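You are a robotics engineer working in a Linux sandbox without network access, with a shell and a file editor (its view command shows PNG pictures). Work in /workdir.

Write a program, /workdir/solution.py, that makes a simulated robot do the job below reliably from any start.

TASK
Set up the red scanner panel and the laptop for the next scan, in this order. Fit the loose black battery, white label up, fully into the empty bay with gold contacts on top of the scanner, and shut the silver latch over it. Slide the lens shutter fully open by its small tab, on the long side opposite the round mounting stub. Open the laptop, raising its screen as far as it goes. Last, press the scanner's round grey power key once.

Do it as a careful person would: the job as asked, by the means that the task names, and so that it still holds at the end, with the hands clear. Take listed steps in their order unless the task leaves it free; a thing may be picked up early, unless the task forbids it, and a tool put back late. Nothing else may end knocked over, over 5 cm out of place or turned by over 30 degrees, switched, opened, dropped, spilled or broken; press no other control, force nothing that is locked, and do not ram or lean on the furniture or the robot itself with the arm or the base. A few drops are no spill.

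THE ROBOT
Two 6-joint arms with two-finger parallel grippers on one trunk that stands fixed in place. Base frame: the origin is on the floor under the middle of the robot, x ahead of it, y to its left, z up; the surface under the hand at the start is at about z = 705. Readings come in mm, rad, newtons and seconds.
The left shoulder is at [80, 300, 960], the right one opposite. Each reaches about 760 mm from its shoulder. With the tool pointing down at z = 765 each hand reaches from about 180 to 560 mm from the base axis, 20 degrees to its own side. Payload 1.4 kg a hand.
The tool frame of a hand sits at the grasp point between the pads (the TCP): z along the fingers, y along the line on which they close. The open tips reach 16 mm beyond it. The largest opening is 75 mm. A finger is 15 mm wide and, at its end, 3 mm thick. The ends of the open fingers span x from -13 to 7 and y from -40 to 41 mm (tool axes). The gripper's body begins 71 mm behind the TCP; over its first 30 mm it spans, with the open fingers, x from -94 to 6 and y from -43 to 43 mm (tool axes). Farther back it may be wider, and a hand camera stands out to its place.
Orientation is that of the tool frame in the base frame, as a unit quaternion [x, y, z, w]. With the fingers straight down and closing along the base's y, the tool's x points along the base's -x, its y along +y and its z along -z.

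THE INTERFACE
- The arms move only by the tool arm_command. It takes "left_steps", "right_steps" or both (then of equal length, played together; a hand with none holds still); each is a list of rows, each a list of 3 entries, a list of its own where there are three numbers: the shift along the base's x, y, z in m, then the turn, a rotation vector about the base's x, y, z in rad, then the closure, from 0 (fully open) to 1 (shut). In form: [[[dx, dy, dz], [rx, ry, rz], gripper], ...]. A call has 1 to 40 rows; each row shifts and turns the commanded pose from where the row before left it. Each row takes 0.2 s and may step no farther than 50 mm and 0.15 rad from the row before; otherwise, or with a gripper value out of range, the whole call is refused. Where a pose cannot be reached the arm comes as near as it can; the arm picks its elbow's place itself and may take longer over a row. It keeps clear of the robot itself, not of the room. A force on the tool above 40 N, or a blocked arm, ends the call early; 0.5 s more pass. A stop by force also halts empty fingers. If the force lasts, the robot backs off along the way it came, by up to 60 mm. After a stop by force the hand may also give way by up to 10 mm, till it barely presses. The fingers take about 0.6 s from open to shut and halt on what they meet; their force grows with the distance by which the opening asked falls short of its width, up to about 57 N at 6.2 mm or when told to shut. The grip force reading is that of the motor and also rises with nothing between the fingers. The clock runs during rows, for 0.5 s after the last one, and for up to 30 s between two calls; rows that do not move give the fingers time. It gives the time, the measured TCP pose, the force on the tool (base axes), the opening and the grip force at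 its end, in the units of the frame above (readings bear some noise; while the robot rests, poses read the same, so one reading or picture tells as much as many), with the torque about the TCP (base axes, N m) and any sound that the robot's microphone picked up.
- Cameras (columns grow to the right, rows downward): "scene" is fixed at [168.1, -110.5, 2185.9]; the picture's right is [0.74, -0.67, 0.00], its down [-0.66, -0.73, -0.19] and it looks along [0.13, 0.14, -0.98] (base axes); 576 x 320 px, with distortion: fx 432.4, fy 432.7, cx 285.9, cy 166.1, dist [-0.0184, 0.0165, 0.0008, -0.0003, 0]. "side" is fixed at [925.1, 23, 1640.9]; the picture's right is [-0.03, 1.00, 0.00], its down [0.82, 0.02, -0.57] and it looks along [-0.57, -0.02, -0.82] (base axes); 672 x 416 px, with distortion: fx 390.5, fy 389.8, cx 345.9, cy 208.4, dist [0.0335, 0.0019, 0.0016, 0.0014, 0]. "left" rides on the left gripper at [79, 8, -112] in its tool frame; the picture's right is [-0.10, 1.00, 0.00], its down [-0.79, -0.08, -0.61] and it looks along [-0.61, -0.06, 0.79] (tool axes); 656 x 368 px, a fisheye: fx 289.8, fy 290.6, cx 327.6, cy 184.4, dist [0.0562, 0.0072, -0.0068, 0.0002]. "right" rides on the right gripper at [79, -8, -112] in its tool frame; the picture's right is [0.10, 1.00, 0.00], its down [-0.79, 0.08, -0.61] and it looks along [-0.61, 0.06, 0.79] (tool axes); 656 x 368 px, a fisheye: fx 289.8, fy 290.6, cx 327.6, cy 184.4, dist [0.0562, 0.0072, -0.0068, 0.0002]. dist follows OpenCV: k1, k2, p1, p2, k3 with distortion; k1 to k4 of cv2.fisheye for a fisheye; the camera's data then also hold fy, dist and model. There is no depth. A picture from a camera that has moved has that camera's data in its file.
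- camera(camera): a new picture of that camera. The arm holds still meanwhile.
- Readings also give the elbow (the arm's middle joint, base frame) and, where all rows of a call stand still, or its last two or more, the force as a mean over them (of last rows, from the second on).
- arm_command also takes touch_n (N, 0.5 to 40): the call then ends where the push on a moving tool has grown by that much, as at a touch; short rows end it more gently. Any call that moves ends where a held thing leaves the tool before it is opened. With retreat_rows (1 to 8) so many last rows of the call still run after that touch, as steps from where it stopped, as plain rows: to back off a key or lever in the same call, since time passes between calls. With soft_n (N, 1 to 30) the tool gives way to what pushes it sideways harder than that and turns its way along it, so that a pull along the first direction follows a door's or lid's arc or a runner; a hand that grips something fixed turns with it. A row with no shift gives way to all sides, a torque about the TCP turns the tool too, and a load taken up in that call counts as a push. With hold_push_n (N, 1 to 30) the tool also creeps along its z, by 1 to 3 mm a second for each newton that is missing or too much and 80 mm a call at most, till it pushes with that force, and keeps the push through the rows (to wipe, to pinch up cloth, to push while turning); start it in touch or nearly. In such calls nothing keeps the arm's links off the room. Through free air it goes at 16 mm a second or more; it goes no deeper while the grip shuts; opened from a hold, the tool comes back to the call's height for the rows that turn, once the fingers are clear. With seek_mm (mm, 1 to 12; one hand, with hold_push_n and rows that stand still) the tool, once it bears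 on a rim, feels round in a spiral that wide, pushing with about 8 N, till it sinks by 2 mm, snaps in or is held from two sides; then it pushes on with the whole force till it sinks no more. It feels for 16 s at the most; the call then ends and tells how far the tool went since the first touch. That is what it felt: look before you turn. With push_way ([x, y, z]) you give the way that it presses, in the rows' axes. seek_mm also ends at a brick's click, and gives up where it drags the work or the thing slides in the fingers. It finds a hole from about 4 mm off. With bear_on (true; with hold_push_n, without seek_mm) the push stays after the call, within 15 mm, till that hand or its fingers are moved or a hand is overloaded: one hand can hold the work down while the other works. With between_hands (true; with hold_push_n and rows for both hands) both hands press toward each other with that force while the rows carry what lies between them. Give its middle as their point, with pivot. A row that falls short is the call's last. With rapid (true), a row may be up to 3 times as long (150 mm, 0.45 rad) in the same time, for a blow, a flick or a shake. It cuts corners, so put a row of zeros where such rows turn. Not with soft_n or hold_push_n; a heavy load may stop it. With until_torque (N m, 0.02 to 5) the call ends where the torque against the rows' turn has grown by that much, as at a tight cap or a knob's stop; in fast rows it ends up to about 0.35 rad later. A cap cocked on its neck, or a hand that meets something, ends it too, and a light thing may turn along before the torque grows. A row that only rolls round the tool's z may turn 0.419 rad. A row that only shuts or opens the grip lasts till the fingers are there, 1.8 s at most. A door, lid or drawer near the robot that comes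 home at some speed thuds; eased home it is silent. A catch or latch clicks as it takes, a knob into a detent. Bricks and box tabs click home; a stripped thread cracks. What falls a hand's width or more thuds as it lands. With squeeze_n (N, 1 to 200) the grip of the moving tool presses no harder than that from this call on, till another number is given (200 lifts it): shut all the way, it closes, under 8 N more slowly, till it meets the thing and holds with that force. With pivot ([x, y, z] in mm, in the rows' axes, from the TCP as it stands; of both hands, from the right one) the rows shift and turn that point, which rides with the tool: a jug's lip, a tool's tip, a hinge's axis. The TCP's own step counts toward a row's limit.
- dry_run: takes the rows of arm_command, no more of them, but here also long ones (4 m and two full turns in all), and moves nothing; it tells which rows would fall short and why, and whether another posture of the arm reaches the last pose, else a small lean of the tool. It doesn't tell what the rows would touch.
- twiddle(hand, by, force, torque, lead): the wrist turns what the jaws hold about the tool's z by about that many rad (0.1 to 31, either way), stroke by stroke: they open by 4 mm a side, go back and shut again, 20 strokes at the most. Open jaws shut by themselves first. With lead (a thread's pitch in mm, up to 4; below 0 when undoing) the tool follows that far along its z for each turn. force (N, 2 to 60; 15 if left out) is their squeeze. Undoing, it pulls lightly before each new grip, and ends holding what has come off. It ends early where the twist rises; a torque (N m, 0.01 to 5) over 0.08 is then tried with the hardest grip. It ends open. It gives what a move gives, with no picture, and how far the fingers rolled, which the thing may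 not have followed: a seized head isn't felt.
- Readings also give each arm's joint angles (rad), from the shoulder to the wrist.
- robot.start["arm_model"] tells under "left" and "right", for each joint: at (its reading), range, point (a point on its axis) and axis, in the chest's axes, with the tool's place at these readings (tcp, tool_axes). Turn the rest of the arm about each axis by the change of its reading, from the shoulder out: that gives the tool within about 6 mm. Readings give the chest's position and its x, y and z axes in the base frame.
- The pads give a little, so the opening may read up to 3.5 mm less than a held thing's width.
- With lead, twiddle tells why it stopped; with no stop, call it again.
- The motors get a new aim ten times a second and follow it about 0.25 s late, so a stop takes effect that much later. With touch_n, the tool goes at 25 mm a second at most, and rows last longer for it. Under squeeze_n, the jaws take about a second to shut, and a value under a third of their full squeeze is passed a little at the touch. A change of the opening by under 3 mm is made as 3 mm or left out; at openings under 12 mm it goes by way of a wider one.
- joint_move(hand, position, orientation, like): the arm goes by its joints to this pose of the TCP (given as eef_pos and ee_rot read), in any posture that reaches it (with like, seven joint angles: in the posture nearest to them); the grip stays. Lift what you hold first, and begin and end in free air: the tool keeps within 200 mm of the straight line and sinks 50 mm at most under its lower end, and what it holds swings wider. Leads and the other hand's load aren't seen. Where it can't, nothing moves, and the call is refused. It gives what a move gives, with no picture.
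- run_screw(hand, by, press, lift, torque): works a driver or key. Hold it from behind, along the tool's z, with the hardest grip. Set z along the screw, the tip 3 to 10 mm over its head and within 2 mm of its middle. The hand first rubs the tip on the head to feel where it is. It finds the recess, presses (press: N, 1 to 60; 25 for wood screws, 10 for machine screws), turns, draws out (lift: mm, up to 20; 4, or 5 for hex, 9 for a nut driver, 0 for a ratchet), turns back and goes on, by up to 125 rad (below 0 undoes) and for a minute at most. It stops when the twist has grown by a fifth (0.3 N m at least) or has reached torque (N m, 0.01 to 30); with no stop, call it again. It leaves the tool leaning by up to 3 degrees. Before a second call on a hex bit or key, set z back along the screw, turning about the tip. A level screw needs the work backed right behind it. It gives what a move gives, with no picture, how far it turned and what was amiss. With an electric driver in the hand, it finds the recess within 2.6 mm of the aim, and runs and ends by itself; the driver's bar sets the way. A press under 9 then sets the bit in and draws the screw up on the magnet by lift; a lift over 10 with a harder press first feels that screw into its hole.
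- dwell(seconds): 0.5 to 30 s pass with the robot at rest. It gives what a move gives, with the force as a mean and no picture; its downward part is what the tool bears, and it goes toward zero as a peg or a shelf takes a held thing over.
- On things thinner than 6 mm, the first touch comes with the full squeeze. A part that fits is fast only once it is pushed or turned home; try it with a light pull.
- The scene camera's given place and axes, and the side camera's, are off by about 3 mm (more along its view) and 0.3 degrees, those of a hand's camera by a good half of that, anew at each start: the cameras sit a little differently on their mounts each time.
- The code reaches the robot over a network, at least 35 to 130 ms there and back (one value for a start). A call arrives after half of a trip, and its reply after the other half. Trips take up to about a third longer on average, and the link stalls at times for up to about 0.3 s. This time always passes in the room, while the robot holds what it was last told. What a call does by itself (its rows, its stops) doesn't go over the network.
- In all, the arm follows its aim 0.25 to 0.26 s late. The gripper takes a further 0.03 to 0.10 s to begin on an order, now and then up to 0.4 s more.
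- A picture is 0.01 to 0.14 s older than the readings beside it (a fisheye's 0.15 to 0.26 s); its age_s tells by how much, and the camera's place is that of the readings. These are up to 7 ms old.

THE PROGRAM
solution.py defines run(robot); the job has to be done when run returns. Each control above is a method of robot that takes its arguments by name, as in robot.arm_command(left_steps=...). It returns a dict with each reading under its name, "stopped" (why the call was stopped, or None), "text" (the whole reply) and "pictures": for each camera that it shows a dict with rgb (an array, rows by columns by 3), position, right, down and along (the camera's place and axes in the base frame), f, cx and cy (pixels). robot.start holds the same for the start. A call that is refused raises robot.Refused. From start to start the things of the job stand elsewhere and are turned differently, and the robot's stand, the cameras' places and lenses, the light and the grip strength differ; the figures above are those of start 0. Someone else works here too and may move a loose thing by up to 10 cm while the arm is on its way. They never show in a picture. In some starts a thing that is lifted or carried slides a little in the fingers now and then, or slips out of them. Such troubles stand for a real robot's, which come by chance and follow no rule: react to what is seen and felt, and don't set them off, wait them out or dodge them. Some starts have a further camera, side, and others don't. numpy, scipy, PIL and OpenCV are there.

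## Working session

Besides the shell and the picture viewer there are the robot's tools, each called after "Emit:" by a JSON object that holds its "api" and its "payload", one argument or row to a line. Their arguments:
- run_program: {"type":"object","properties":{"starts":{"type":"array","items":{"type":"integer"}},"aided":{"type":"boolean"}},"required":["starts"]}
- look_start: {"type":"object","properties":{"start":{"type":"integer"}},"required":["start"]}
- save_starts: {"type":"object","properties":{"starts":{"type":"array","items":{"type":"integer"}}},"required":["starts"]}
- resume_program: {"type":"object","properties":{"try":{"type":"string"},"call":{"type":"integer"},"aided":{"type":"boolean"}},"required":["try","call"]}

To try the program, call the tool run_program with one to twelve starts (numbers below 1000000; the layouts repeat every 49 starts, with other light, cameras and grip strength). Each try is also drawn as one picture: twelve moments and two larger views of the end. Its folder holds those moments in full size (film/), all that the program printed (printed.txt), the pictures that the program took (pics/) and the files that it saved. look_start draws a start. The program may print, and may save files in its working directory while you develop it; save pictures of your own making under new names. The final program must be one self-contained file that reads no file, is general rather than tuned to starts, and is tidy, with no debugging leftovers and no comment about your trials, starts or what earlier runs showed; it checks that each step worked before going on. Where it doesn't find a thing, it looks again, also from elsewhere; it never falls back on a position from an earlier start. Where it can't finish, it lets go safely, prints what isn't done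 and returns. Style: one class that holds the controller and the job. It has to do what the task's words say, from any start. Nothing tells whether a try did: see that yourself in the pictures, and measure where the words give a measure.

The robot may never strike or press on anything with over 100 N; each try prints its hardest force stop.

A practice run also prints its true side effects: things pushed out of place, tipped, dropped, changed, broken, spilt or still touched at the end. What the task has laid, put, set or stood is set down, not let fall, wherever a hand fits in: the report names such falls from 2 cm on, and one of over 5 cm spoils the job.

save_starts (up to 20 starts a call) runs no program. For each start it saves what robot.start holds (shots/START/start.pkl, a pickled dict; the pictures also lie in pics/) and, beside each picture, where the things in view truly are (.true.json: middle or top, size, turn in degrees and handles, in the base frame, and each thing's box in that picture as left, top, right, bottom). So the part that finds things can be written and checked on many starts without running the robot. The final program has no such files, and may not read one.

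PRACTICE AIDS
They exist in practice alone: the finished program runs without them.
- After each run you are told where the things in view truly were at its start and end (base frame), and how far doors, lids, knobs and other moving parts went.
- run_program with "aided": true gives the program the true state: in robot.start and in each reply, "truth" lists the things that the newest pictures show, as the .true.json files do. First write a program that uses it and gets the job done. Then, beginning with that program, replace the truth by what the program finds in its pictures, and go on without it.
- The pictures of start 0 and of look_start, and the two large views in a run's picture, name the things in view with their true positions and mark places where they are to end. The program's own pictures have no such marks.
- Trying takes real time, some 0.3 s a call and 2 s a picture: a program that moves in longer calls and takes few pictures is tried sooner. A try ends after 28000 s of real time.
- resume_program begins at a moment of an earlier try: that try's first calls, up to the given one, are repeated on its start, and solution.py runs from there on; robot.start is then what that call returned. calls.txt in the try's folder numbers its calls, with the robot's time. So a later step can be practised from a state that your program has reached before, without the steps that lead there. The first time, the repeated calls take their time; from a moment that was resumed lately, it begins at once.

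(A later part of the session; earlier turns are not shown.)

View /workdir/runs/041_start232/film.png

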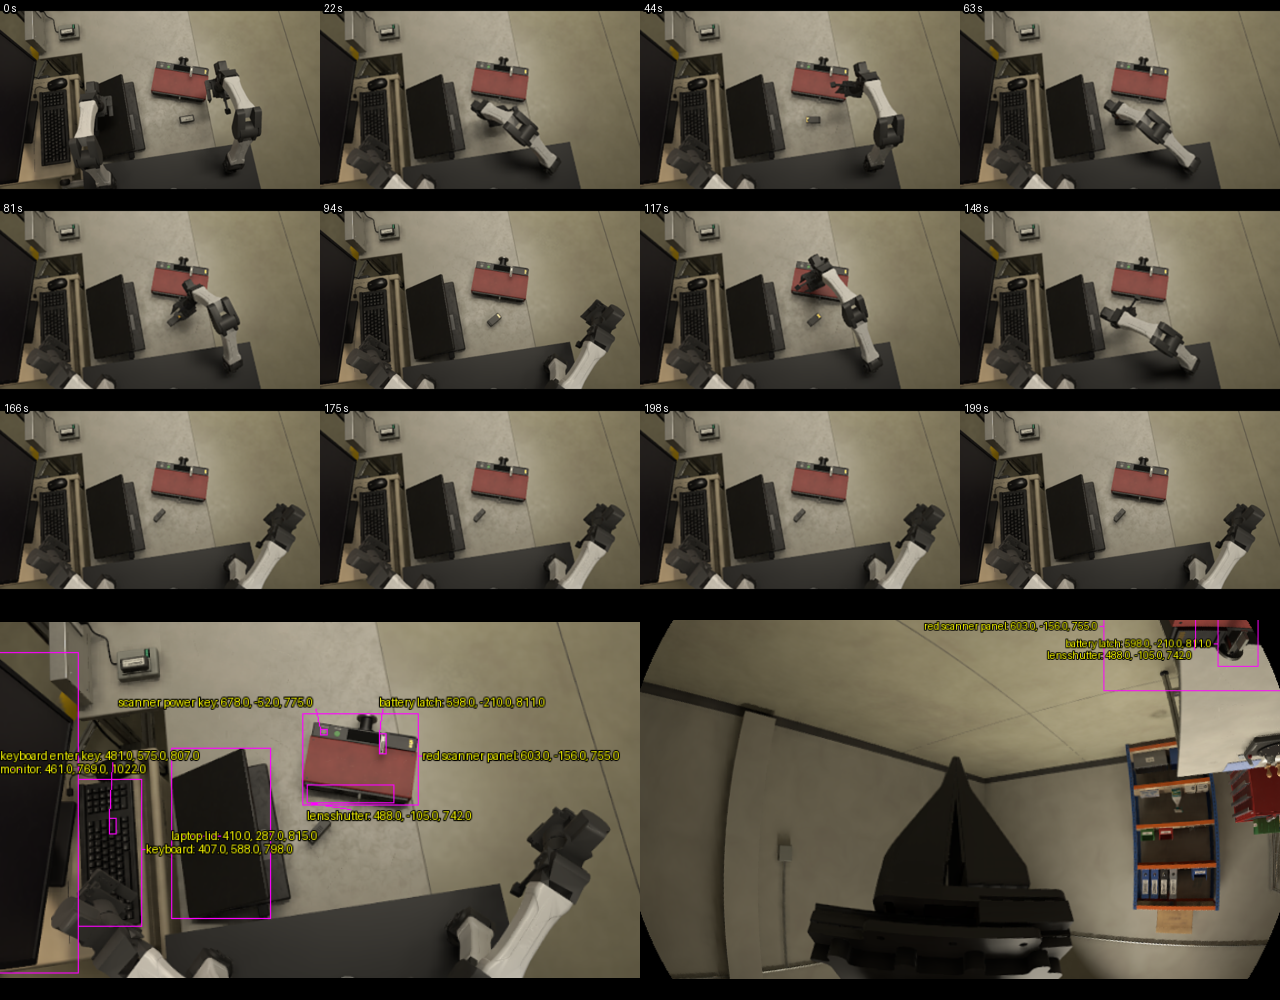

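```bash
cd /workdir; wc -l src/*.py; cat src/10_geometry.py
```

```text
   341 src/10_geometry.py
   191 src/20_vision.py
   306 src/30_filter.py
   248 src/40_motion.py
   109 src/50_find.py
   287 src/60_battery.py
   130 src/70_controls.py
    94 src/75_laptop.py
   164 src/80_drag.py
    50 src/90_job.py
  1920 total
"""Sets up the scanner panel and the laptop: battery, latch, shutter, lid, power key.

Lengths are in mm, angles in rad, poses are 4 x 4 frames in the robot's base frame. One
Kalman filter holds the places of the things and the errors of the arms and cameras; each
picture corrects it by a fit of the things' edges. Moves are chosen from many candidates
by reach and clearance, and each step is checked in a picture before the next begins.
"""
from contextlib import contextmanager

import cv2
import numpy as np
from scipy.interpolate import interp1d
from scipy.sparse.csgraph import dijkstra
from scipy.spatial.transform import Rotation

DEG = np.pi / 180
TABLE = 705.0
SIDE = {'left': 1, 'right': -1}
OTHER = {'left': 'right', 'right': 'left'}


# ------------------------------------------------------------------------------ frames

def shift(x=0.0, y=0.0, z=0.0):
    """Frames moved by x, y and z, which may be arrays."""
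    frames = np.zeros(np.broadcast(x, y, z).shape + (4, 4)) + np.eye(4)
    frames[..., 0, 3], frames[..., 1, 3], frames[..., 2, 3] = x, y, z
    return frames


def at(points):
    """Frames moved to the points."""
    return shift(*np.moveaxis(np.asarray(points, float), -1, 0))


def turn(axis, angle):
    """Frames turned about the axis 'x', 'y' or 'z'."""
    a, b = {'x': (1, 2), 'y': (2, 0), 'z': (0, 1)}[axis]
    frames = np.zeros(np.shape(angle) + (4, 4)) + np.eye(4)
    frames[..., a, a] = frames[..., b, b] = np.cos(angle)
    frames[..., b, a] = np.sin(angle)
    frames[..., a, b] = -np.sin(angle)
    return frames


def twist(six):
    """Frames from a shift and three angles."""
    six = np.asarray(six, float)
    return at(six[..., :3]) @ turn('z', six[..., 5]) @ turn('y', six[..., 4]) @ turn('x', six[..., 3])


def inverse(frames):
    return np.linalg.inv(frames)


def carry(frames, points):
    """Points of a frame, seen from outside it."""
    points = np.asarray(points, float)
    if points.ndim == 1:
        return frames[..., :3, :3] @ points + frames[..., :3, 3]
    return points @ np.swapaxes(frames[..., :3, :3], -1, -2) + frames[..., None, :3, 3]


def rotation_between(start, end):
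    """The rotation vector, in base axes, that turns one frame into another."""
    return Rotation.from_matrix(end[:3, :3] @ start[:3, :3].T).as_rotvec()


def heading(frame):
    return np.arctan2(frame[..., 1, 0], frame[..., 0, 0])


def wrap(angle):
    return (angle + np.pi) % (2 * np.pi) - np.pi


def norm(vectors):
    return np.linalg.norm(vectors, axis=-1)


def unit(vectors):
    return vectors / (norm(vectors)[..., None] + 1e-12)


def box_distance(points, low, high):
    beyond = np.maximum(np.maximum(low - points, points - high), 0)
    return np.sqrt(np.einsum('...i,...i', beyond, beyond))


def box_rim(low, high):
    """Points round the upper rim of a box."""
    share = np.linspace(0, 1, int(max(np.subtract(high, low)) / 25) + 3)
    x, y = np.concatenate([grid(share, (0, 1)), grid((0, 1), share)], 1)
    return low + np.column_stack([x, y, np.full(len(x), 0.95)]) * np.subtract(high, low)


def grid(*axes):
    """All combinations of the axes' values, one flat array for each axis."""
    return [a.ravel() for a in np.meshgrid(*axes, indexing='ij')]


# --------------------------------------------------------------------------------- arm

LOWER = np.array([-2.583, -1.536, 0.035, -1.536, 0.035, -2.059])
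UPPER = np.array([3.019, 2.059, 3.054, 1.536, 3.107, 2.059])
UPPER_ARM, FOREARM, WRIST, ELBOW_BEND = 264.0, 252.2, 73.8, 0.2403
PARK = np.array([-0.75, -0.55, 2.0, 0.92, np.pi / 2, 0.0])
SLACK = np.array([0.2, 0.7, 0.28, 0.3, 0.3, 0.27]) * DEG    # how far friction holds a joint behind its aim
STIFFNESS = np.array([80, 80, 80, 10, 10, 10]) * 1000.0       # N mm per rad
MOST_GIVE = 110.0    # how far the aim may run ahead of a tool that pushes
JOINT_LEVER = np.array([450, 450, 350, 200, 200, 100])
TOOL = shift(44.0, 0.0, 166.3)
DOWN = turn('y', np.pi)
TIP = shift(0.0, 0.0, 16.0)
OPEN = 75.0
CAMERA = shift(79, 0, -112) @ turn('y', -0.657) @ turn('z', np.pi / 2)
# A finger's outline: height along the tool, its back edge and its thickness.
FINGER = np.array([[16, -5, 3], [6, -13, 3.5], [-12, -28, 6.5], [-31, -47, 13.5],
                   [-46, -67, 21], [-55, -93, 23], [-72, -93, 24]])


def arm_frames(hand, q):
    """The frames of shoulder, elbow, wrist, hand and tool at the joint angles q."""
    s, q = SIDE[hand], np.moveaxis(np.asarray(q, float), -1, 0)
    shoulder = shift(60, 300 * s, 960) @ turn('z', -s * q[0]) @ shift(20) @ turn('y', q[1])
    elbow = shoulder @ shift(z=UPPER_ARM) @ turn('y', q[2] - ELBOW_BEND)
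    wrist = elbow @ shift(z=FOREARM) @ turn('y', q[3] + ELBOW_BEND)
    palm = wrist @ shift(z=WRIST) @ turn('x', -s * (q[4] - np.pi / 2)) @ turn('z', -s * q[5])
    return shoulder, elbow, wrist, palm, palm @ TOOL


def forward(hand, q):
    return arm_frames(hand, q)[-1]


def backward(hand, poses):
    """The joint angles for tool poses; NaN where the arm is too short."""
    s = SIDE[hand]
    palm = shift(-60, -300 * s, -960) @ poses @ inverse(TOOL)
    swing = np.arctan2(palm[..., 1, 3], palm[..., 0, 3])
    palm = turn('z', -swing) @ palm
    pitch = np.arctan2(palm[..., 0, 2], palm[..., 2, 2]) % (2 * np.pi)
    yaw = np.arcsin(np.clip(-palm[..., 1, 2], -1, 1))
    rest = turn('x', -yaw) @ turn('y', -pitch) @ palm
    roll = np.arctan2(rest[..., 1, 0], rest[..., 0, 0])
    out = palm[..., 0, 3] - 20 - WRIST * np.sin(pitch)
    up = palm[..., 2, 3] - WRIST * np.cos(pitch)
    cosine = (out ** 2 + up ** 2 - UPPER_ARM ** 2 - FOREARM ** 2) / (2 * UPPER_ARM * FOREARM)
    bend = np.arccos(np.where(np.abs(cosine) < 1.05, np.clip(cosine, -1, 1), np.nan))
    lift = np.arctan2(out, up) - np.arctan2(FOREARM * np.sin(bend), UPPER_ARM + FOREARM * np.cos(bend))
    return np.stack([-s * swing, lift, bend + ELBOW_BEND, pitch - lift - bend - ELBOW_BEND,
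                     np.pi / 2 - s * yaw, -s * roll], -1)


def tip_slopes(hand, q):
    """How far the fingertips move for each joint's turn, in mm per rad."""
    tips = carry(forward(hand, q[..., None, :] + 1e-4 * np.eye(7, 6)), TIP[:3, 3])
    return (tips[..., :6, :] - tips[..., 6:, :]) / 1e-4


def softness(hand, q, ways):
    """How far the fingertips give under a force in the ways, in mm per N."""
    return (tip_slopes(hand, q) @ ways[..., None])[..., 0] ** 2 @ (1 / STIFFNESS)


def spaced(hand, corners, pace):
    """Joint angles along the corners, so far apart that the tool steps by pace mm at most."""
    corners = np.vstack([corners[0], np.clip(corners[1:], LOWER + 0.01, UPPER - 0.01)])
    corners[:, 2] = np.maximum(corners[:, 2], ELBOW_BEND + 0.06)
    fine = np.vstack([np.linspace(a, b, 12, endpoint=False) for a, b in zip(corners, corners[1:])] + [corners[-1]])
    poses = forward(hand, fine)
    angles = Rotation.from_matrix(poses[1:, :3, :3] @ poses[:-1, :3, :3].transpose(0, 2, 1)).magnitude()
    effort = np.maximum(norm(np.diff(poses[:, :3, 3], axis=0)) / pace, angles / min(0.12, pace / 150))
    effort = np.concatenate([[0], np.cumsum(effort + 1e-9)])
    return interp1d(effort, fine, axis=0)(np.linspace(0, effort[-1], int(np.ceil(effort[-1])) + 1))


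def finger_balls(width):
    """Balls (x, y, z, radius) in the tool frame that fill both fingers, those of the tips first."""
    balls = []
    for z in (14.5, 9, 2, -6, -14, -24, -36, -50, -62):
        back, thick = (np.interp(-z, -FINGER[:, 0], FINGER[:, k]) for k in (1, 2))
        r = thick / 2
        for x in np.linspace(6.5 - r, back + r, 3 if z > 0 else 5):
            balls += [[x, side * (width / 2 + r), z, r] for side in (1, -1)]
    return np.array(balls)


TIP_BALLS = finger_balls(0)[:18]
# The gripper's body, its motor and, last, the camera on its stalk.
HAND_BALLS = np.array([[x, y, -86, 15] for x in (-79, -56, -32, -9) for y in (-28, 0, 28)]
                      + [[-44, 0, -122, 36], [-44, 0, -166, 38], [20, 0, -132, 12], [50, 0, -128, 12],
                         [86, 0, -120, 22]], float)


# Balls (x, y, z, radius) in the upper arm, the cranked forearm and the wrist, whose motor stands out.
LINK_BALLS = [np.array(balls, float) for balls in (
    [[0, 0, 90, 38], [0, 0, 150, 38], [0, 0, 210, 42], [0, 0, 264, 50]],
    [[-60, 0, 20, 38], [-44, 0, 80, 36], [-30, 0, 135, 36], [-15, 0, 195, 36], [0, 0, 252, 40]],
    [[0, 0, 37, 34], [-52, 0, 68, 37], [-78, 0, 68, 38]])]
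LINK_RADII = np.vstack(LINK_BALLS)[:, 3]


def link_centres(frames):
    return np.concatenate([carry(frame, balls[:, :3]) for frame, balls in zip(frames, LINK_BALLS)], -2)


def leaning(leans, spin_step=15):
    """Tool orientations that lean from straight down by the given degrees."""
    rows = [(lean, way, spin) for lean in leans for way in range(0, 360, 20 if lean else 360)
            for spin in range(0, 360, spin_step)]
    lean, way, spin = np.array(rows).T * DEG
    return turn('z', way) @ turn('y', -lean) @ turn('z', spin) @ DOWN


def angle_between(a, b):
    return np.arccos(np.clip((unit(a) * unit(b)).sum(-1), -1, 1))


def tip_lead(turns, ways):
    """How far the shut fingers reach beyond the middle of their tips, by orientation and way."""
    return (carry(turns, TIP_BALLS[:, :3] - TIP[:3, 3]) @ np.transpose(ways) + TIP_BALLS[:, 3:]).max(-2)


def touching(points, ways, turns):
    """Poses of the shut hand, by orientation and point, whose tips bear on each point in its way."""
    return at(points - tip_lead(turns, ways)[..., None] * ways) @ turns[:, None] @ inverse(TIP)


def pinching(frame, pitches, depth):
    """Tool poses that close along the frame's y from above, with the tips depth below its origin."""
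    flip, pitch = grid((0, np.pi), np.array(pitches) * DEG)
    height = 16 * np.cos(pitch) + np.where(pitch > 0, 6.5, -5) * np.sin(pitch) - depth
    return frame @ shift(z=height) @ turn('z', flip) @ turn('y', -pitch) @ DOWN


# ------------------------------------------------------------------------------ things

# Each part is a box (part, frame that it rides on, low corner, high corner).
PARTS = [
    ('table', 'room', (-2000, -2000, 0), (2000, 2000, TABLE)),
    ('trunk', 'room', (-78, -430, 800), (163, 430, 862)),
    ('trunk', 'room', (-70, -30, 862), (-10, 30, 1400)),
    ('trunk', 'room', (20, 260, 862), (110, 340, 990)),
    ('trunk', 'room', (20, -340, 862), (110, -260, 990)),
    ('scanner', 'scanner', (-22, -160, 0), (123, 160, 71)),
    ('strip', 'scanner', (-68, -157, 0), (-22, 157, 69)),
    ('rim', 'scanner', (-68, 58, 60), (-22, 150, 75.5)),
    ('stub', 'scanner', (-121, -28, 7), (-68, 28, 63)),
    ('post', 'scanner', (-49, 48, 69), (-40, 57, 106)),
    ('bar', 'latch', (-6, -5.5, 99.5), (54, 5.5, 103.5)),
    ('fin', 'latch', (24, -3, 103), (54, 3, 117)),
    ('tab', 'shutter', (123, 7, 22), (140, 15, 52)),
    ('battery', 'battery', (-19, -42, 0), (19, 42, 30)),
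    ('base', 'laptop', (-204, -284, 0), (204, 6, 35)),
    ('plug', 'laptop', (-275, -220, 0), (-204, -185, 35)),
    ('lid', 'lid', (-204, -270, -3.5), (204, -7, 8.5)),
]
BAY = shift(-44.6, 104.3, 69.0)
LATCH_PIVOT = shift(-44.6, 52.6)
POWER_KEY = np.array([-39.6, -122.0, 71.0])
DISPLAY = np.column_stack(grid(np.linspace(-54, -32, 6), np.linspace(-42, 32, 12), [71]))
LABEL = np.column_stack(grid(np.linspace(-11.5, 11.5, 24), np.linspace(-32, 32, 65), [30]))
LATCH_SHUT = 90 * DEG
SHUTTER_TRAVEL = 34.0
HINGE = shift(z=40.0)
RED_TOP = 71.0
LID_STOP = 130 * DEG
LOOKOUTS = np.array([[x, y, TABLE + 30] for x in (300, 540) for y in (0, 280, -280)])
RIDERS = {'scanner': ('scanner', 'latch', 'shutter'), 'laptop': ('laptop', 'lid'), 'battery': ('battery',)}
MIDDLE = {'scanner': shift(0, 0), 'laptop': shift(-30, -138)}
# The middle of a thing's friction on the table, how widely that friction is spread, and its force.
FOOTING = {'scanner': (shift(25, 0), 122, 15), 'laptop': (shift(0, -130), 180, 21)}


def battery_grasps():
    """Tool poses in the battery's frame, with the fingertips clear of the bay's rim, and how awkward each is."""
    poses = np.concatenate([pinching(shift(0, along, 30) @ turn('z', np.pi / 2), range(-30, 41, 10), 18)
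                            for along in (-20, -10, 0, 10, 20)])
    pitch = np.arcsin(-poses[:, 2, 0])
    return poses, 8 * np.abs(pitch + 10 * DEG) + 25 * np.maximum(pitch - 25 * DEG, 0) + 0.25 * np.abs(poses[:, 1, 3])


GRASPS, GRASP_COST = battery_grasps()
TABLE_STOPS = (0, 0.15, 0.3, 0.45)    # shares of the way to the laptop at which a tipped battery may be set down
GAPE = 52.0    # the opening round the battery


def is_up(battery):
    """Whether a pose of the battery is on top of the scanner rather than on the table."""
    return battery[..., 2, 3] > TABLE + 55


def hover_height(battery):
    """How far above its grasp the fingers are clear of the battery and of a scanner beside it."""
    return 50 if is_up(battery) else 75


def rolled(places, angle):
    """The battery's poses after a turn about its long axis."""
    return places @ shift(z=15) @ turn('y', angle) @ shift(z=-15)


def dipped(side, inward, height, tilted):
    """The battery's pose over the bay, by the lower corner on one side that goes in first."""
    corner = np.array([19 * side, -31, 0])
    tilt = turn('x', 4 * DEG * tilted) @ turn('y', 7 * DEG * side * tilted)
    return BAY @ at(corner + [-side * inward, inward, height]) @ tilt @ at(-corner)


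def lid_moment(angle):
    """What it takes to raise the lid against its friction and its weight, in N mm."""
    return np.maximum(1400 + 1250 * np.cos(angle), 900)


def lid_ways(angles):
    """The ways to push the lid: square to it, but flatter while it is low, as the arms are soft upward."""
    return turn('x', -np.maximum(angles, 0.7 * angles + 27 * DEG))[:, :3, 2]


def slid(name, point, direction, steps):
    """A thing's poses, seen from the first, as the point is slid 10 mm at a time, and the force that this takes."""
    centre, radius, friction = FOOTING[name]
    way = turn('z', direction)[:3, 0]
    lever = np.cross(point - centre[:3, 3], way)[2] / radius
    advance = 10 / (1 + lever ** 2)
    half = turn('z', advance * lever / radius / 2)
    step = centre @ half @ at(advance * way) @ half @ inverse(centre)
    return np.array([np.linalg.matrix_power(step, k) for k in range(steps + 1)]), friction / np.hypot(1, lever)


def overhang(start, ends):
    """How much farther out to the side the scanner comes, where the table may end."""
    corners = np.column_stack(grid((-68, 123), (-160, 160), [0]))
    return np.maximum(np.abs(carry(ends, corners)[..., 1]).max(-1) - np.abs(carry(start, corners)[:, 1]).max(), 0)


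def displacement(name, start, ends):
    """How far a thing is out of place, as a share of 50 mm or of 30 degrees."""
    change = inverse(start @ MIDDLE[name]) @ ends @ MIDDLE[name]
    return ((norm(change[..., :2, 3]) / 50) ** 4 + (heading(change) / (30 * DEG)) ** 4) ** 0.25
```

```bash
cd /workdir; cat src/20_vision.py src/30_filter.py
```

```text
# ------------------------------------------------------------------------ how they look

RED, GREEN, LIGHT, DARK, GOLD, PALE = range(6)
UP, EAST, NORTH = np.eye(3)[[2, 0, 1]]
EDGE = np.dtype([('point', float, 3), ('along', float, 3), ('out', float, 3), ('face', float, 3),
                 ('colour', int), ('from', int), ('frame', 'U8')])


def line(frame, start, end, out, colour, count, face=UP, seen_from=0):
    """Points on an edge of a coloured face; seen_from limits them to a view from outside (1) or inside (-1)."""
    start, end = np.array(start, float), np.array(end, float)
    return [(start + (k + 0.5) / count * (end - start), unit(end - start), out, face, colour, seen_from, frame)
            for k in range(count)]


def ring(frame, centre, radius, colour, count):
    """Points on the rim of a coloured disc."""
    outs = turn('z', np.arange(count) * 2 * np.pi / count)[:, :3, 0]
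    return [(centre + radius * out, np.cross(UP, out), out, UP, colour, 0, frame) for out in outs]


def patch(frame, xs, ys, z, colour, counts, face=UP):
    """Points on the rim of a coloured rectangle."""
    points = []
    for k, sign in enumerate((-1, 1)):
        inset = 0.06 * (xs[1] - xs[0]), 0.06 * (ys[1] - ys[0])
        points += line(frame, (xs[0] + inset[0], ys[k], z), (xs[1] - inset[0], ys[k], z),
                       sign * NORTH, colour, counts[0], face)
        points += line(frame, (xs[k], ys[0] + inset[1], z), (xs[k], ys[1] - inset[1], z),
                       sign * EAST, colour, counts[1], face)
    return points


def outline(frame, low, high, colour, spacing):
    """Points on all edges of a box, each to be seen only where it bounds the box's silhouette."""
    points, corners, axes = [], np.array([low, high], float), np.eye(3)
    for face, out, a, b in zip(*grid(range(3), range(3), (0, 1), (0, 1))):
        if face != out:
            along = 3 - face - out
            ends = corners.copy()
            ends[:, face], ends[:, out] = corners[a, face], corners[b, out]
            ends[:, along] += 0.05 * (high[along] - low[along]) * np.array([1, -1])
            points += line(frame, *ends, (2 * b - 1) * axes[out], colour,
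                           int((high[along] - low[along]) / spacing), (2 * a - 1) * axes[face], -1)
    return points


def scanner_edges():
    points = line('scanner', (-22.1, -150, 69.8), (-22.1, 45, 69.8), -EAST, RED, 20)
    points += line('scanner', (-21.8, 66, 75.8), (-21.8, 147, 75.8), -EAST, RED, 12, seen_from=1)
    points += line('scanner', (-21.8, 66, 70.0), (-21.8, 147, 70.0), -EAST, RED, 12, seen_from=-1)
    points += line('scanner', (117.5, -150, 71.2), (117.5, 150, 71.2), EAST, RED, 28, seen_from=-1)
    points += line('scanner', (-68, -150, 69), (-68, -35, 69), -EAST, DARK, 8, seen_from=-1)
    points += line('scanner', (-68, 66, 75.5), (-68, 147, 75.5), -EAST, DARK, 8, seen_from=-1)
    for side in (-1, 1):
        points += line('scanner', (-12, 160 * side, 71.2), (110, 160 * side, 71.2), side * NORTH, RED, 14,
                       seen_from=-1)
        for x in (-11.4, 108.5):
            points += ring('scanner', np.array([x, 147.7 * side, 71.5]), 2.3, PALE, 4)
    points += ring('scanner', POWER_KEY, 8.9, LIGHT, 10) + ring('scanner', POWER_KEY + 40 * NORTH, 8.9, GREEN, 10)
    for k in range(-2, 3):
        x = -45.6 + 5.2 * k
        for side in (-1, 1):
            y = 137.5 + 5.2 * side
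            points += line('scanner', (x - 1, y, 70.3), (x + 1, y, 70.3), side * NORTH, GOLD, 1)
    for side in (-1, 1):
        x = -45.6 + 11.8 * side
        points += line('scanner', (x, 133, 70.3), (x, 142, 70.3), side * EAST, GOLD, 3)
    return points


EDGES = {name: np.array(points, EDGE) for name, points in {
    'scanner': scanner_edges(),
    'label': patch('battery', (-12.3, 12.3), (-33, 33), 30, LIGHT, (6, 12)),
    'block': outline('battery', (-17.5, -41, 2), (17.5, 41, 31), DARK, 6),
    'laptop': [edge for edge in outline('laptop', (-204, -284, 2), (204, 6, 34), DARK, 14) if edge[0][1] < -30],
    'screen': patch('lid', (-192, 192), (-250, -33), -3.5, LIGHT, (20, 12), -UP),
    'latch': patch('latch', (-6, 54), (-5.5, 5.5), 103, LIGHT, (24, 0)),
    'shutter': patch('shutter', (124, 140), (7.5, 14.5), 52, LIGHT, (10, 0)),
}.items()}


def spots(xs, ys, z, value, frame=np.eye(4)):
    """Marks (x, y, z, value) that tell where a thing has much (1) or little (0) of a colour."""
    points = carry(frame, np.column_stack(grid(xs, ys, [z])))
    return np.column_stack([points, np.full(len(points), value)])


def laptop_marks(angle):
    lid, across = HINGE @ turn('x', -angle * (angle < 60 * DEG)), np.linspace(-188, 188, 8)
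    marks = np.vstack([spots(across, np.linspace(-255, -20, 6), 8, 0, lid), spots(across, [-268], 35, 0),
                       spots([-226, 226], np.linspace(-255, -20, 6), 8, 1, lid),
                       spots(across, [28], 35, 1), spots(across, [-318, -345], 20, 1),
                       spots([-226, 226], [-275, -300], 35, 1)])
    marks[:, 2] = np.round(marks[:, 2] / 25) * 25
    return {LIGHT: marks}


SCANNER_MARKS = {
    RED: np.vstack([spots([-12, 28, 68, 107], np.linspace(-150, 150, 8), 70, 1),
                    spots([-34, 132], np.linspace(-150, 150, 8), 70, 0),
                    spots([-12, 28, 68, 107], [-178, 178], 70, 0)]),
    LIGHT: np.vstack([spots([-32, -58], [-145, -105, -65, 75, 95, 115], 70, 0),
                      spots([-100, 160], [-145, -105, -65, 75, 110, 145], 70, 1)])}
LABEL_MARKS = {
    LIGHT: np.vstack([spots([-8, 0, 8], np.linspace(-28, 28, 7), 30, 1),
                      spots([-16.5, 16.5], np.linspace(-30, 30, 7), 30, 0),
                      spots([-14, -7, 0, 7, 14], [-38.5, 38.5], 30, 0)])}
BLOCK_MARKS = {
    LIGHT: np.vstack([spots([-10, 0, 10], np.linspace(-36, 36, 7), 30, 0),
                      spots([-31, 31], np.linspace(-36, 36, 7), 15, 1), spots([-10, 0, 10], [-54, 54], 15, 1)])}


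def project(view, points):
    """The pixels of points given in the camera's frame."""
    x, y, z = np.moveaxis(points, -1, 0)
    k = view['dist']
    if view['model'] == 'fisheye':
        radius = np.hypot(x, y) + 1e-9
        angle = np.arctan2(radius, z)
        square = np.minimum(angle ** 2, 2.5)
        scale = angle * (1 + square * (k[0] + square * (k[1] + square * (k[2] + square * k[3])))) / radius
        u, v = x * scale, y * scale
    else:
        a, b = x / np.maximum(z, 1), y / np.maximum(z, 1)
        square = np.minimum(a * a + b * b, 2)
        scale = 1 + square * (k[0] + square * (k[1] + square * k[4]))
        u = a * scale + 2 * k[2] * a * b + k[3] * (square + 2 * a * a)
        v = b * scale + k[2] * (square + 2 * b * b) + 2 * k[3] * a * b
    return np.stack([view['f'] * u + view['cx'], view['fy'] * v + view['cy']], -1)


def sample(image, pixels):
    """An image's values at the pixels, 0 outside it."""
    flat = np.clip(pixels.reshape(-1, 2), -1e4, 1e4).astype(np.float32)
    padded = np.vstack([flat, np.zeros((1024 - len(flat) % 1024, 2), np.float32)]).reshape(-1, 1024, 2)
    return cv2.remap(image, padded, None, cv2.INTER_LINEAR).ravel()[:len(flat)].reshape(pixels.shape[:-1])


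def colour_planes(rgb):
    """The planes RED to PALE of a picture, freed of its exposure and colour cast."""
    image = cv2.GaussianBlur(rgb.astype(np.float32), (0, 0), 0.7)
    light = image.mean(2)
    bright = image[light >= np.percentile(light, 60)]
    cast = np.median(bright / bright.mean(1, keepdims=True), 0)
    red, green, blue = np.moveaxis(image / np.clip(cast, 0.8, 1.2) / np.percentile(light, 90), -1, 0)
    light = (red + green + blue) / 3
    return [np.float32(plane) for plane in (red - green, green - red, light, -light, red - blue, green - red)]


def find_edges(view, colours, pixels, normals, reach):
    """How far along its normal the best fall of each colour lies, and its contrast (0 if there is none)."""
    steps = np.arange(-np.ceil(reach.max()) - 1.5, np.ceil(reach.max()) + 1.6, 0.5)
    middle = pixels[:, None] + normals[:, None] * steps[:, None]
    lanes = middle[:, :, None] + (normals[:, ::-1] * [1, -1])[:, None, None] * np.array([-1, 0, 1])[:, None]
    profile = np.zeros(middle.shape[:2], np.float32)
    for colour in set(colours):
        profile[colours == colour] = sample(view['planes'][colour], lanes[colours == colour]).mean(2)
    light, free = sample(view['planes'][LIGHT], middle), sample(view['free'], middle) > 0.5
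    fall, steps = profile[:, :-4] - profile[:, 4:], steps[2:-2]
    contrast = fall / (light[:, :-4] + light[:, 4:] + 0.2)
    peak = (fall[:, 1:-1] >= fall[:, :-2]) & (fall[:, 1:-1] > fall[:, 2:]) & free[:, 3:-3]
    nearness = 1 - 0.6 * (steps[1:-1] / reach[:, None]) ** 2
    worth = peak * np.sqrt(np.maximum(fall * contrast, 0))[:, 1:-1] * (fall[:, 1:-1] > 0) * nearness * (nearness > 0.39)
    rows, best = np.arange(len(pixels)), worth.argmax(1) + 1
    before, top, after = (fall[rows, best + k] for k in (-1, 0, 1))
    offset = steps[best] + 0.25 * (before - after) / np.minimum(before - 2 * top + after, -1e-6)
    found = worth.max(1) > 0
    return offset * found, contrast[rows, best] * found


def box_crossed(origin, points, low, high):
    """Whether the straight way from origin to each point goes right through the box."""
    way = points - origin
    way = np.where(np.abs(way) < 1e-9, 1e-9, way)
    a, b = (np.add(low, 1.5) - origin) / way, (np.subtract(high, 1.5) - origin) / way
    enter, leave = np.minimum(a, b).max(-1), np.maximum(a, b).min(-1)
    return (enter < leave) & (enter > 0) & (leave < 1)


# What the filter holds, and how uncertain each value is at first.
UNKNOWNS = {'scanner': [0] * 6, 'laptop': [0] * 6, 'battery': [0] * 6, 'latch': [0], 'shutter': [0], 'lid': [0],
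            'scene mount': [3, 3, 5] + [0.005] * 3, 'side mount': [3, 3, 5] + [0.005] * 3}
NUDGED = [1.5, 1.5, 1, 0.012, 0.012, 0.01]    # how far a push may have shifted or tipped the scanner
PLAY = np.array([0.003, 0.003, 0.004, 0.008, 0.008, 0.008])
for _hand in SIDE:
    UNKNOWNS.update({_hand: [0.035] * 6, _hand + ' play': list(PLAY), _hand + ' mount': [1.5] * 3 + [0.003] * 3})
_ENDS = np.cumsum([len(spread) for spread in UNKNOWNS.values()])
SLOT = {name: slice(end - len(UNKNOWNS[name]), end) for name, end in zip(UNKNOWNS, _ENDS)}


class ScanSetup:
    """The controller of both arms and the job that it does."""

    def __init__(self, robot):
        self.robot = robot
        self.heard = ''
        self.take_readings(robot.start)
        self.fixed_cameras = [name for name in ('scene', 'side') if name in robot.start['pictures']]
        self.state = np.zeros(_ENDS[-1])
        self.spread = np.diag(np.concatenate(list(UNKNOWNS.values())) ** 2)
        self.state[SLOT['lid']] = 30 * DEG
        self.anchor = {}
        self.home = {}
        self.done, self.useless = [], []
        self.grasp_cost = GRASP_COST.copy()
        self.holder, self.taken_from = 'room', None
        self.face, self.rolls, self.key_touched = None, [np.pi], False
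        self.calibrated = set()
        self.lens = {}
        self.aim = {hand: self.read_joints(hand) for hand in SIDE}
        self.trail = {hand: np.zeros(6) for hand in SIDE}
        self.closure = {hand: 0.0 for hand in SIDE}
        self.last_seen = dict(self.aim)
        self.random = np.random.default_rng(0)

    # ------------------------------------------------------------------ what is known

    def read_joints(self, hand):
        return self.read[hand]

    def take_readings(self, readings):
        """Keeps a reply, and the joint angles that agree best with both its angles and its tool poses."""
        self.readings, self.read = readings, {}
        for hand in SIDE:
            q = np.delete(np.array(readings[hand + '_joint angles'], float), 2)
            slopes, error = tip_slopes(hand, q), readings[hand + '_eef_pos'] - forward(hand, q)[:3, 3]
            self.read[hand] = q + slopes @ np.linalg.solve(slopes.T @ slopes + 300 ** 2 * np.eye(3), error)
        self.heard += str(readings.get('heard') or '')

    def arm_error(self, hand, state=None):
        state = self.state if state is None else state
        return state[..., SLOT[hand]] + state[..., SLOT[hand + ' play']]

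    def joints(self, hand):
        """The joint angles as they truly are."""
        return self.read_joints(hand) + self.arm_error(hand)

    def tool(self, hand):
        return forward(hand, self.joints(hand))

    def width(self, hand):
        return self.readings[hand + '_width']

    def value(self, name):
        return self.state[SLOT[name]][0]

    def frames(self, state=None):
        """The frames of the hands and of all things found so far."""
        state = self.state if state is None else state
        frames = {hand: forward(hand, self.read_joints(hand) + self.arm_error(hand, state)) for hand in SIDE}
        frames['room'] = np.eye(4)
        for name in ('scanner', 'laptop', 'battery'):
            if name in self.anchor:
                parent = frames[self.holder if name == 'battery' else 'room']
                frames[name] = parent @ self.anchor[name] @ twist(state[..., SLOT[name]])
        latch, shutter, lid = (state[..., SLOT[name].start] for name in ('latch', 'shutter', 'lid'))
        if 'scanner' in frames:
            frames['latch'] = frames['scanner'] @ LATCH_PIVOT @ turn('z', latch)
            frames['shutter'] = frames['scanner'] @ shift(y=shutter)
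        if 'laptop' in frames:
            frames['lid'] = frames['laptop'] @ HINGE @ turn('x', -lid)
        return frames

    def frame(self, name):
        return self.frames()[name]

    def assume(self, name, value, spread):
        """Sets a part of the state anew, with the given uncertainty."""
        slot = SLOT[name]
        self.state[slot] = value
        self.spread[slot, :] = self.spread[:, slot] = 0
        self.spread[slot, slot] = np.diag(np.atleast_1d(spread) ** 2.0)

    def place(self, name, pose, spread, holder='room'):
        """Takes a thing to be at the pose; the battery may ride on a hand or on the scanner."""
        if name == 'battery':
            self.holder = holder
        self.anchor[name] = inverse(self.frame(holder)) @ pose
        self.assume(name, 0, spread)

    @contextmanager
    def supposing(self, name, pose):
        """Takes a thing to be at the pose for the time of a plan."""
        anchor = self.anchor[name]
        self.anchor[name] = pose @ inverse(twist(self.state[SLOT[name]]))
        yield
        self.anchor[name] = anchor

    def riders(self, name):
        """The frames that move with a thing."""
        return RIDERS[name] + ('battery',) * (self.holder == name)

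    def doubt(self, name, spread):
        """Makes a part of the state less certain."""
        self.spread[SLOT[name], SLOT[name]] += np.diag(np.atleast_1d(spread) ** 2.0)

    # ------------------------------------------------------------------------- seeing

    def look(self, camera):
        """Takes a picture and prepares it: its colour planes and where the robot does not hide it."""
        view = dict(self.robot.camera(camera=camera)['pictures'][camera], name=camera)
        given = at(view['position'])
        given[:3, :3] = Rotation.from_matrix(np.array([view['right'], view['down'], view['along']]).T).as_matrix()
        if camera not in self.lens:
            self.lens[camera] = inverse(forward(camera, self.read_joints(camera))) @ given if camera in SIDE else given
        for hand in SIDE:
            slot, moved = SLOT[hand + ' play'], np.abs(self.read_joints(hand) - self.last_seen[hand]).sum()
            kept = np.exp(-moved / 0.8 - 0.02)
            self.state[slot] *= kept
            self.spread[slot, :] *= kept
            self.spread[:, slot] *= kept
            self.doubt(hand + ' play', PLAY * np.sqrt(1 - kept ** 2))
            self.last_seen[hand] = self.read_joints(hand)
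        view['planes'] = colour_planes(view['rgb'])
        view['free'] = self.free_pixels(view)
        return view

    def camera_frame(self, view, state=None, frames=None):
        state = self.state if state is None else state
        parent = (frames or self.frames(state))[view['name'] if view['name'] in SIDE else 'room']
        return parent @ self.lens[view['name']] @ twist(state[..., SLOT[view['name'] + ' mount']])

    def free_pixels(self, view):
        """1 where the picture is not covered by the robot's arms or by the lens's dark corners."""
        hidden = np.zeros(view['rgb'].shape[:2], np.uint8)
        to_camera = inverse(self.camera_frame(view))
        for hand in SIDE:
            frames = arm_frames(hand, self.joints(hand))
            if hand == view['name']:
                half = self.width(hand) / 2
                blocks = [[[x, side * (half + y), z] for z, back, thick in pair for x in (7, back) for y in (0, thick)]
                          for pair in zip(FINGER, FINGER[1:]) for side in (1, -1)]
                blocks += [np.column_stack(grid((7, -60), (y, y + 8), (-63, -110))) for y in range(-48, 48, 8)]
                for block in blocks:
                    corners = project(view, carry(to_camera @ frames[-1], block))
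                    cv2.fillConvexPoly(hidden, cv2.convexHull(np.int32(np.round(corners))), 1)
            else:
                balls = np.vstack([finger_balls(self.width(hand)), HAND_BALLS])
                balls[:, :3] = carry(frames[-1], balls[:, :3])
                balls = np.vstack([balls, np.column_stack([link_centres(frames), LINK_RADII])])
                centres = carry(to_camera, balls[:, :3])
                for pixel, centre, radius in zip(project(view, centres), centres, balls[:, 3] + 10):
                    if centre[2] > radius:
                        cv2.circle(hidden, np.int32(np.round(pixel)).tolist(),
                                   int(view['f'] * radius / norm(centre)), 1, -1)
        rows, columns = np.indices(hidden.shape)
        if view['model'] == 'fisheye':
            hidden[np.hypot(columns - view['cx'], rows - view['cy']) > 1.125 * view['f']] = 1
        hidden[[0, -1]] = hidden[:, [0, -1]] = 1
        size = 11 if view['name'] in SIDE else 5
        return np.float32(1 - cv2.dilate(hidden, np.ones((size, size), np.uint8)))

    def in_sight(self, eye, points, frames, ignore=()):
        """Whether no known thing stands between the eye and each point."""
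        clear = np.ones(np.broadcast(eye, points).shape[:-1], bool)
        for part, name, low, high in PARTS:
            if name in frames and name not in ignore:
                inside = inverse(frames[name])
                clear &= ~box_crossed(carry(inside, eye), carry(inside, points), low, high)
        return clear

    def edge_pixels(self, view, edges, state, offset=0):
        frames = self.frames(state)
        to_camera = inverse(self.camera_frame(view, state, frames))
        points, local = edges['point'] + offset, np.zeros(state.shape[:-1] + (len(edges), 3))
        for name in set(edges['frame']):
            mine = edges['frame'] == name
            local[..., mine, :] = carry(to_camera @ frames[name], points[mine])
        return project(view, local)

    def visible_edges(self, view, edges, state):
        """Those of the edges that the picture should show, their pixels, normals and pixels per mm."""
        frames = self.frames(state)
        eye = self.camera_frame(view, state, frames)[:3, 3]
        points, towards = np.zeros((2, len(edges), 3))
        for name in set(edges['frame']):
            mine = edges['frame'] == name
            points[mine] = carry(frames[name], edges['point'][mine])
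            towards[mine] = carry(inverse(frames[name]), eye) - edges['point'][mine]
        pixels = self.edge_pixels(view, edges, state)
        along = unit(self.edge_pixels(view, edges, state, 0.3 * edges['along']) - pixels)
        normals = along[:, ::-1] * [1, -1]
        bounding = edges['from'] < 0
        outside = self.edge_pixels(view, edges, state, 0.3 * (edges['out'] + edges['face'] * bounding[:, None]))
        outward = ((outside - pixels) * normals).sum(1)
        seen = (((unit(towards) * edges['face']).sum(1) > 0.06 * ~bounding) & (sample(view['free'], pixels) > 0.9)
                & ((towards * edges['out']).sum(1) * edges['from'] >= 0) & self.in_sight(eye, points, frames))
        return edges[seen], pixels[seen], (normals * np.sign(outward)[:, None])[seen], view['f'] / norm(towards[seen])

    def match(self, view, *names):
        """Fits the state to the named edges in a picture: (share of them found, their number, state, spread)."""
        model = np.concatenate([EDGES[name] for name in names])
        values, axes = np.linalg.eigh(self.spread)
        root = (axes * np.sqrt(np.maximum(values, 0)))[:, values > 1e-14]
        step, size = np.zeros(root.shape[1]), root.shape[1]
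        for widest in (40, 24, 12, 6, 3.5, 2.5, 2.5):
            state = self.state + root @ step
            edges, pixels, normals, scale = self.visible_edges(view, model, state)
            if len(edges) < 8:
                return 0.0, 0, self.state, self.spread
            moved = self.edge_pixels(view, edges, state + 1e-3 * root.T)
            slope = ((moved - pixels) * normals).sum(2).T / 1e-3
            reach = np.minimum(widest, 3 * norm(slope) + 2.5)
            offset, contrast = find_edges(view, edges['colour'], pixels, normals, reach)
            found, wanted, miss = contrast > 0.035, offset + slope @ step, offset
            for _ in range(6):
                weight = found / (0.8 + 0.6 * scale) ** 2 / (1 + (miss / np.maximum(reach / 4, 0.8)) ** 2)
                stiffness = np.eye(size) + slope.T @ (slope * weight[:, None])
                step = np.linalg.solve(stiffness, slope.T @ (weight * wanted))
                miss = wanted - slope @ step
        good = found & (np.abs(miss) < 1.2 + 0.3 * scale)
        share = good.mean() if step @ step < 60 else 0.0
        return share, int(good.sum()), self.state + root @ step, root @ np.linalg.solve(stiffness, root.T)

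    def correct(self, view, *names, share=0.6, least=14):
        """Corrects the state by the named edges if the picture shows them about where they are expected."""
        found, count, state, spread = self.match(view, *names)
        if found < share or count < least:
            return False
        self.state, self.spread = state, spread
        return True

    def scan(self, view, name, values, spread, *edges):
        """Tries the values for a moving part and keeps the one whose edges fit best; False if none fits."""
        before, fits = (self.state.copy(), self.spread.copy()), []
        for value in values:
            self.assume(name, value, spread)
            fits.append(self.match(view, *edges))
            self.state, self.spread = before[0].copy(), before[1].copy()
        share, count, state, spread = max(fits, key=lambda fit: fit[0] * fit[1])
        if share < 0.75 or count < 30:
            return False
        self.state, self.spread = state, spread
        return True

    def measure(self, view, name, values):
        """Sets a metal part, which may look light or dark, to the value at which its edges stand out most."""
        scores = []
        for value in values:
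            self.assume(name, value, values[1] - values[0])
            _, pixels, normals, _ = self.visible_edges(view, EDGES[name], self.state)
            sides = pixels + normals * np.array([-1.3, 1.3])[:, None, None]
            light, red = (sample(view['planes'][colour], sides) for colour in (LIGHT, RED))
            contrast = np.hypot(np.diff(light, axis=0), np.diff(red, axis=0)) / (light.sum(0) + 0.2)
            scores.append(np.minimum(contrast, 0.25).sum() / (len(pixels) + 5))
        self.assume(name, values[np.argmax(scores)], values[1] - values[0])
        return self.value(name)

    def may_lie(self, points):
        """Whether the battery could lie at the points: on the scanner, or beside it and in front of the laptop."""
        frames = self.frames()
        gaps = {part: box_distance(carry(inverse(frames[name]), points - 10 * UP), np.subtract(low, 20 * UP), high)
                for part, name, low, high in PARTS if name in ('scanner', 'laptop')}
        beside = (np.min(list(gaps.values()), 0) > 8) & (carry(inverse(frames['laptop']), points)[..., 1] < -150)
        beside &= points[..., 0] > 150
        return np.where(points[..., 2] > TABLE + 55, np.minimum(gaps['scanner'], gaps['strip']) == 0, beside)

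    def search(self, view, name, marks, centre, radius, step, yaws, floor, count):
        """The poses within radius of centre at which a thing's marks agree best with the picture, with their scores."""
        pad = int(max(norm(m[:, :2]).max() for m in marks.values()) / step) + 2
        size = 2 * int(radius / step) + 1
        axis = (np.arange(size + 2 * pad) - size // 2 - pad) * step
        xs, ys = np.meshgrid(centre[0] + axis, centre[1] + axis, indexing='ij')
        camera = self.camera_frame(view)
        score = np.zeros((len(yaws), size, size), np.float32)
        for colour, points in marks.items():
            layers, blur = {}, 0.35 * step * view['f'] / norm(camera[:3, 3] - [*centre, floor])
            plane = cv2.GaussianBlur(view['planes'][colour], (0, 0), blur)
            for z in set(points[:, 2]):
                world = np.stack([xs, ys, np.full_like(xs, floor + z)], -1).reshape(-1, 3)
                pixels = project(view, carry(inverse(camera), world))
                free = (sample(view['free'], pixels) > 0.9) & self.in_sight(camera[:3, 3], world, {'room': np.eye(4)})
                seen = sample(plane, pixels) * free
                layers[z] = np.float32(np.stack([free, seen, seen ** 2]).reshape((3,) + xs.shape))
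            for k, yaw in enumerate(yaws):
                sums = np.zeros((2, 3, size, size), np.float32)
                cells = np.int32(np.round(carry(turn('z', yaw), points[:, :3])[:, :2] / step)) + pad
                for (i, j), (z, much) in zip(cells, points[:, 2:]):
                    sums[int(much)] += layers[z][:, i:i + size, j:j + size]
                total = sums.sum(0)
                number = total[0] + 1e-3
                means = sums[:, 1] / (sums[:, 0] + 1e-3)
                variance = np.maximum(total[2] / number - (total[1] / number) ** 2, 0)
                agreement = (means[1] - means[0]) * np.sqrt(sums[0, 0] * sums[1, 0] / (variance + 0.04 ** 2)) / number
                score[k] += agreement * np.minimum(number / (0.7 * len(points)), 1) / len(marks)
        if name == 'battery':
            score *= self.may_lie(np.stack([xs, ys, np.full_like(xs, floor)], -1)[pad:-pad, pad:-pad])
        best = []
        for _ in range(count):
            k, i, j = np.unravel_index(score.argmax(), score.shape)
            best.append((float(score[k, i, j]), shift(xs[i + pad, 0], ys[0, j + pad], floor) @ turn('z', yaws[k])))
            near = 6
            score[np.abs(wrap(yaws - yaws[k])) < 35 * DEG, max(i - near, 0):i + near, max(j - near, 0):j + near] = -1
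        return best
```

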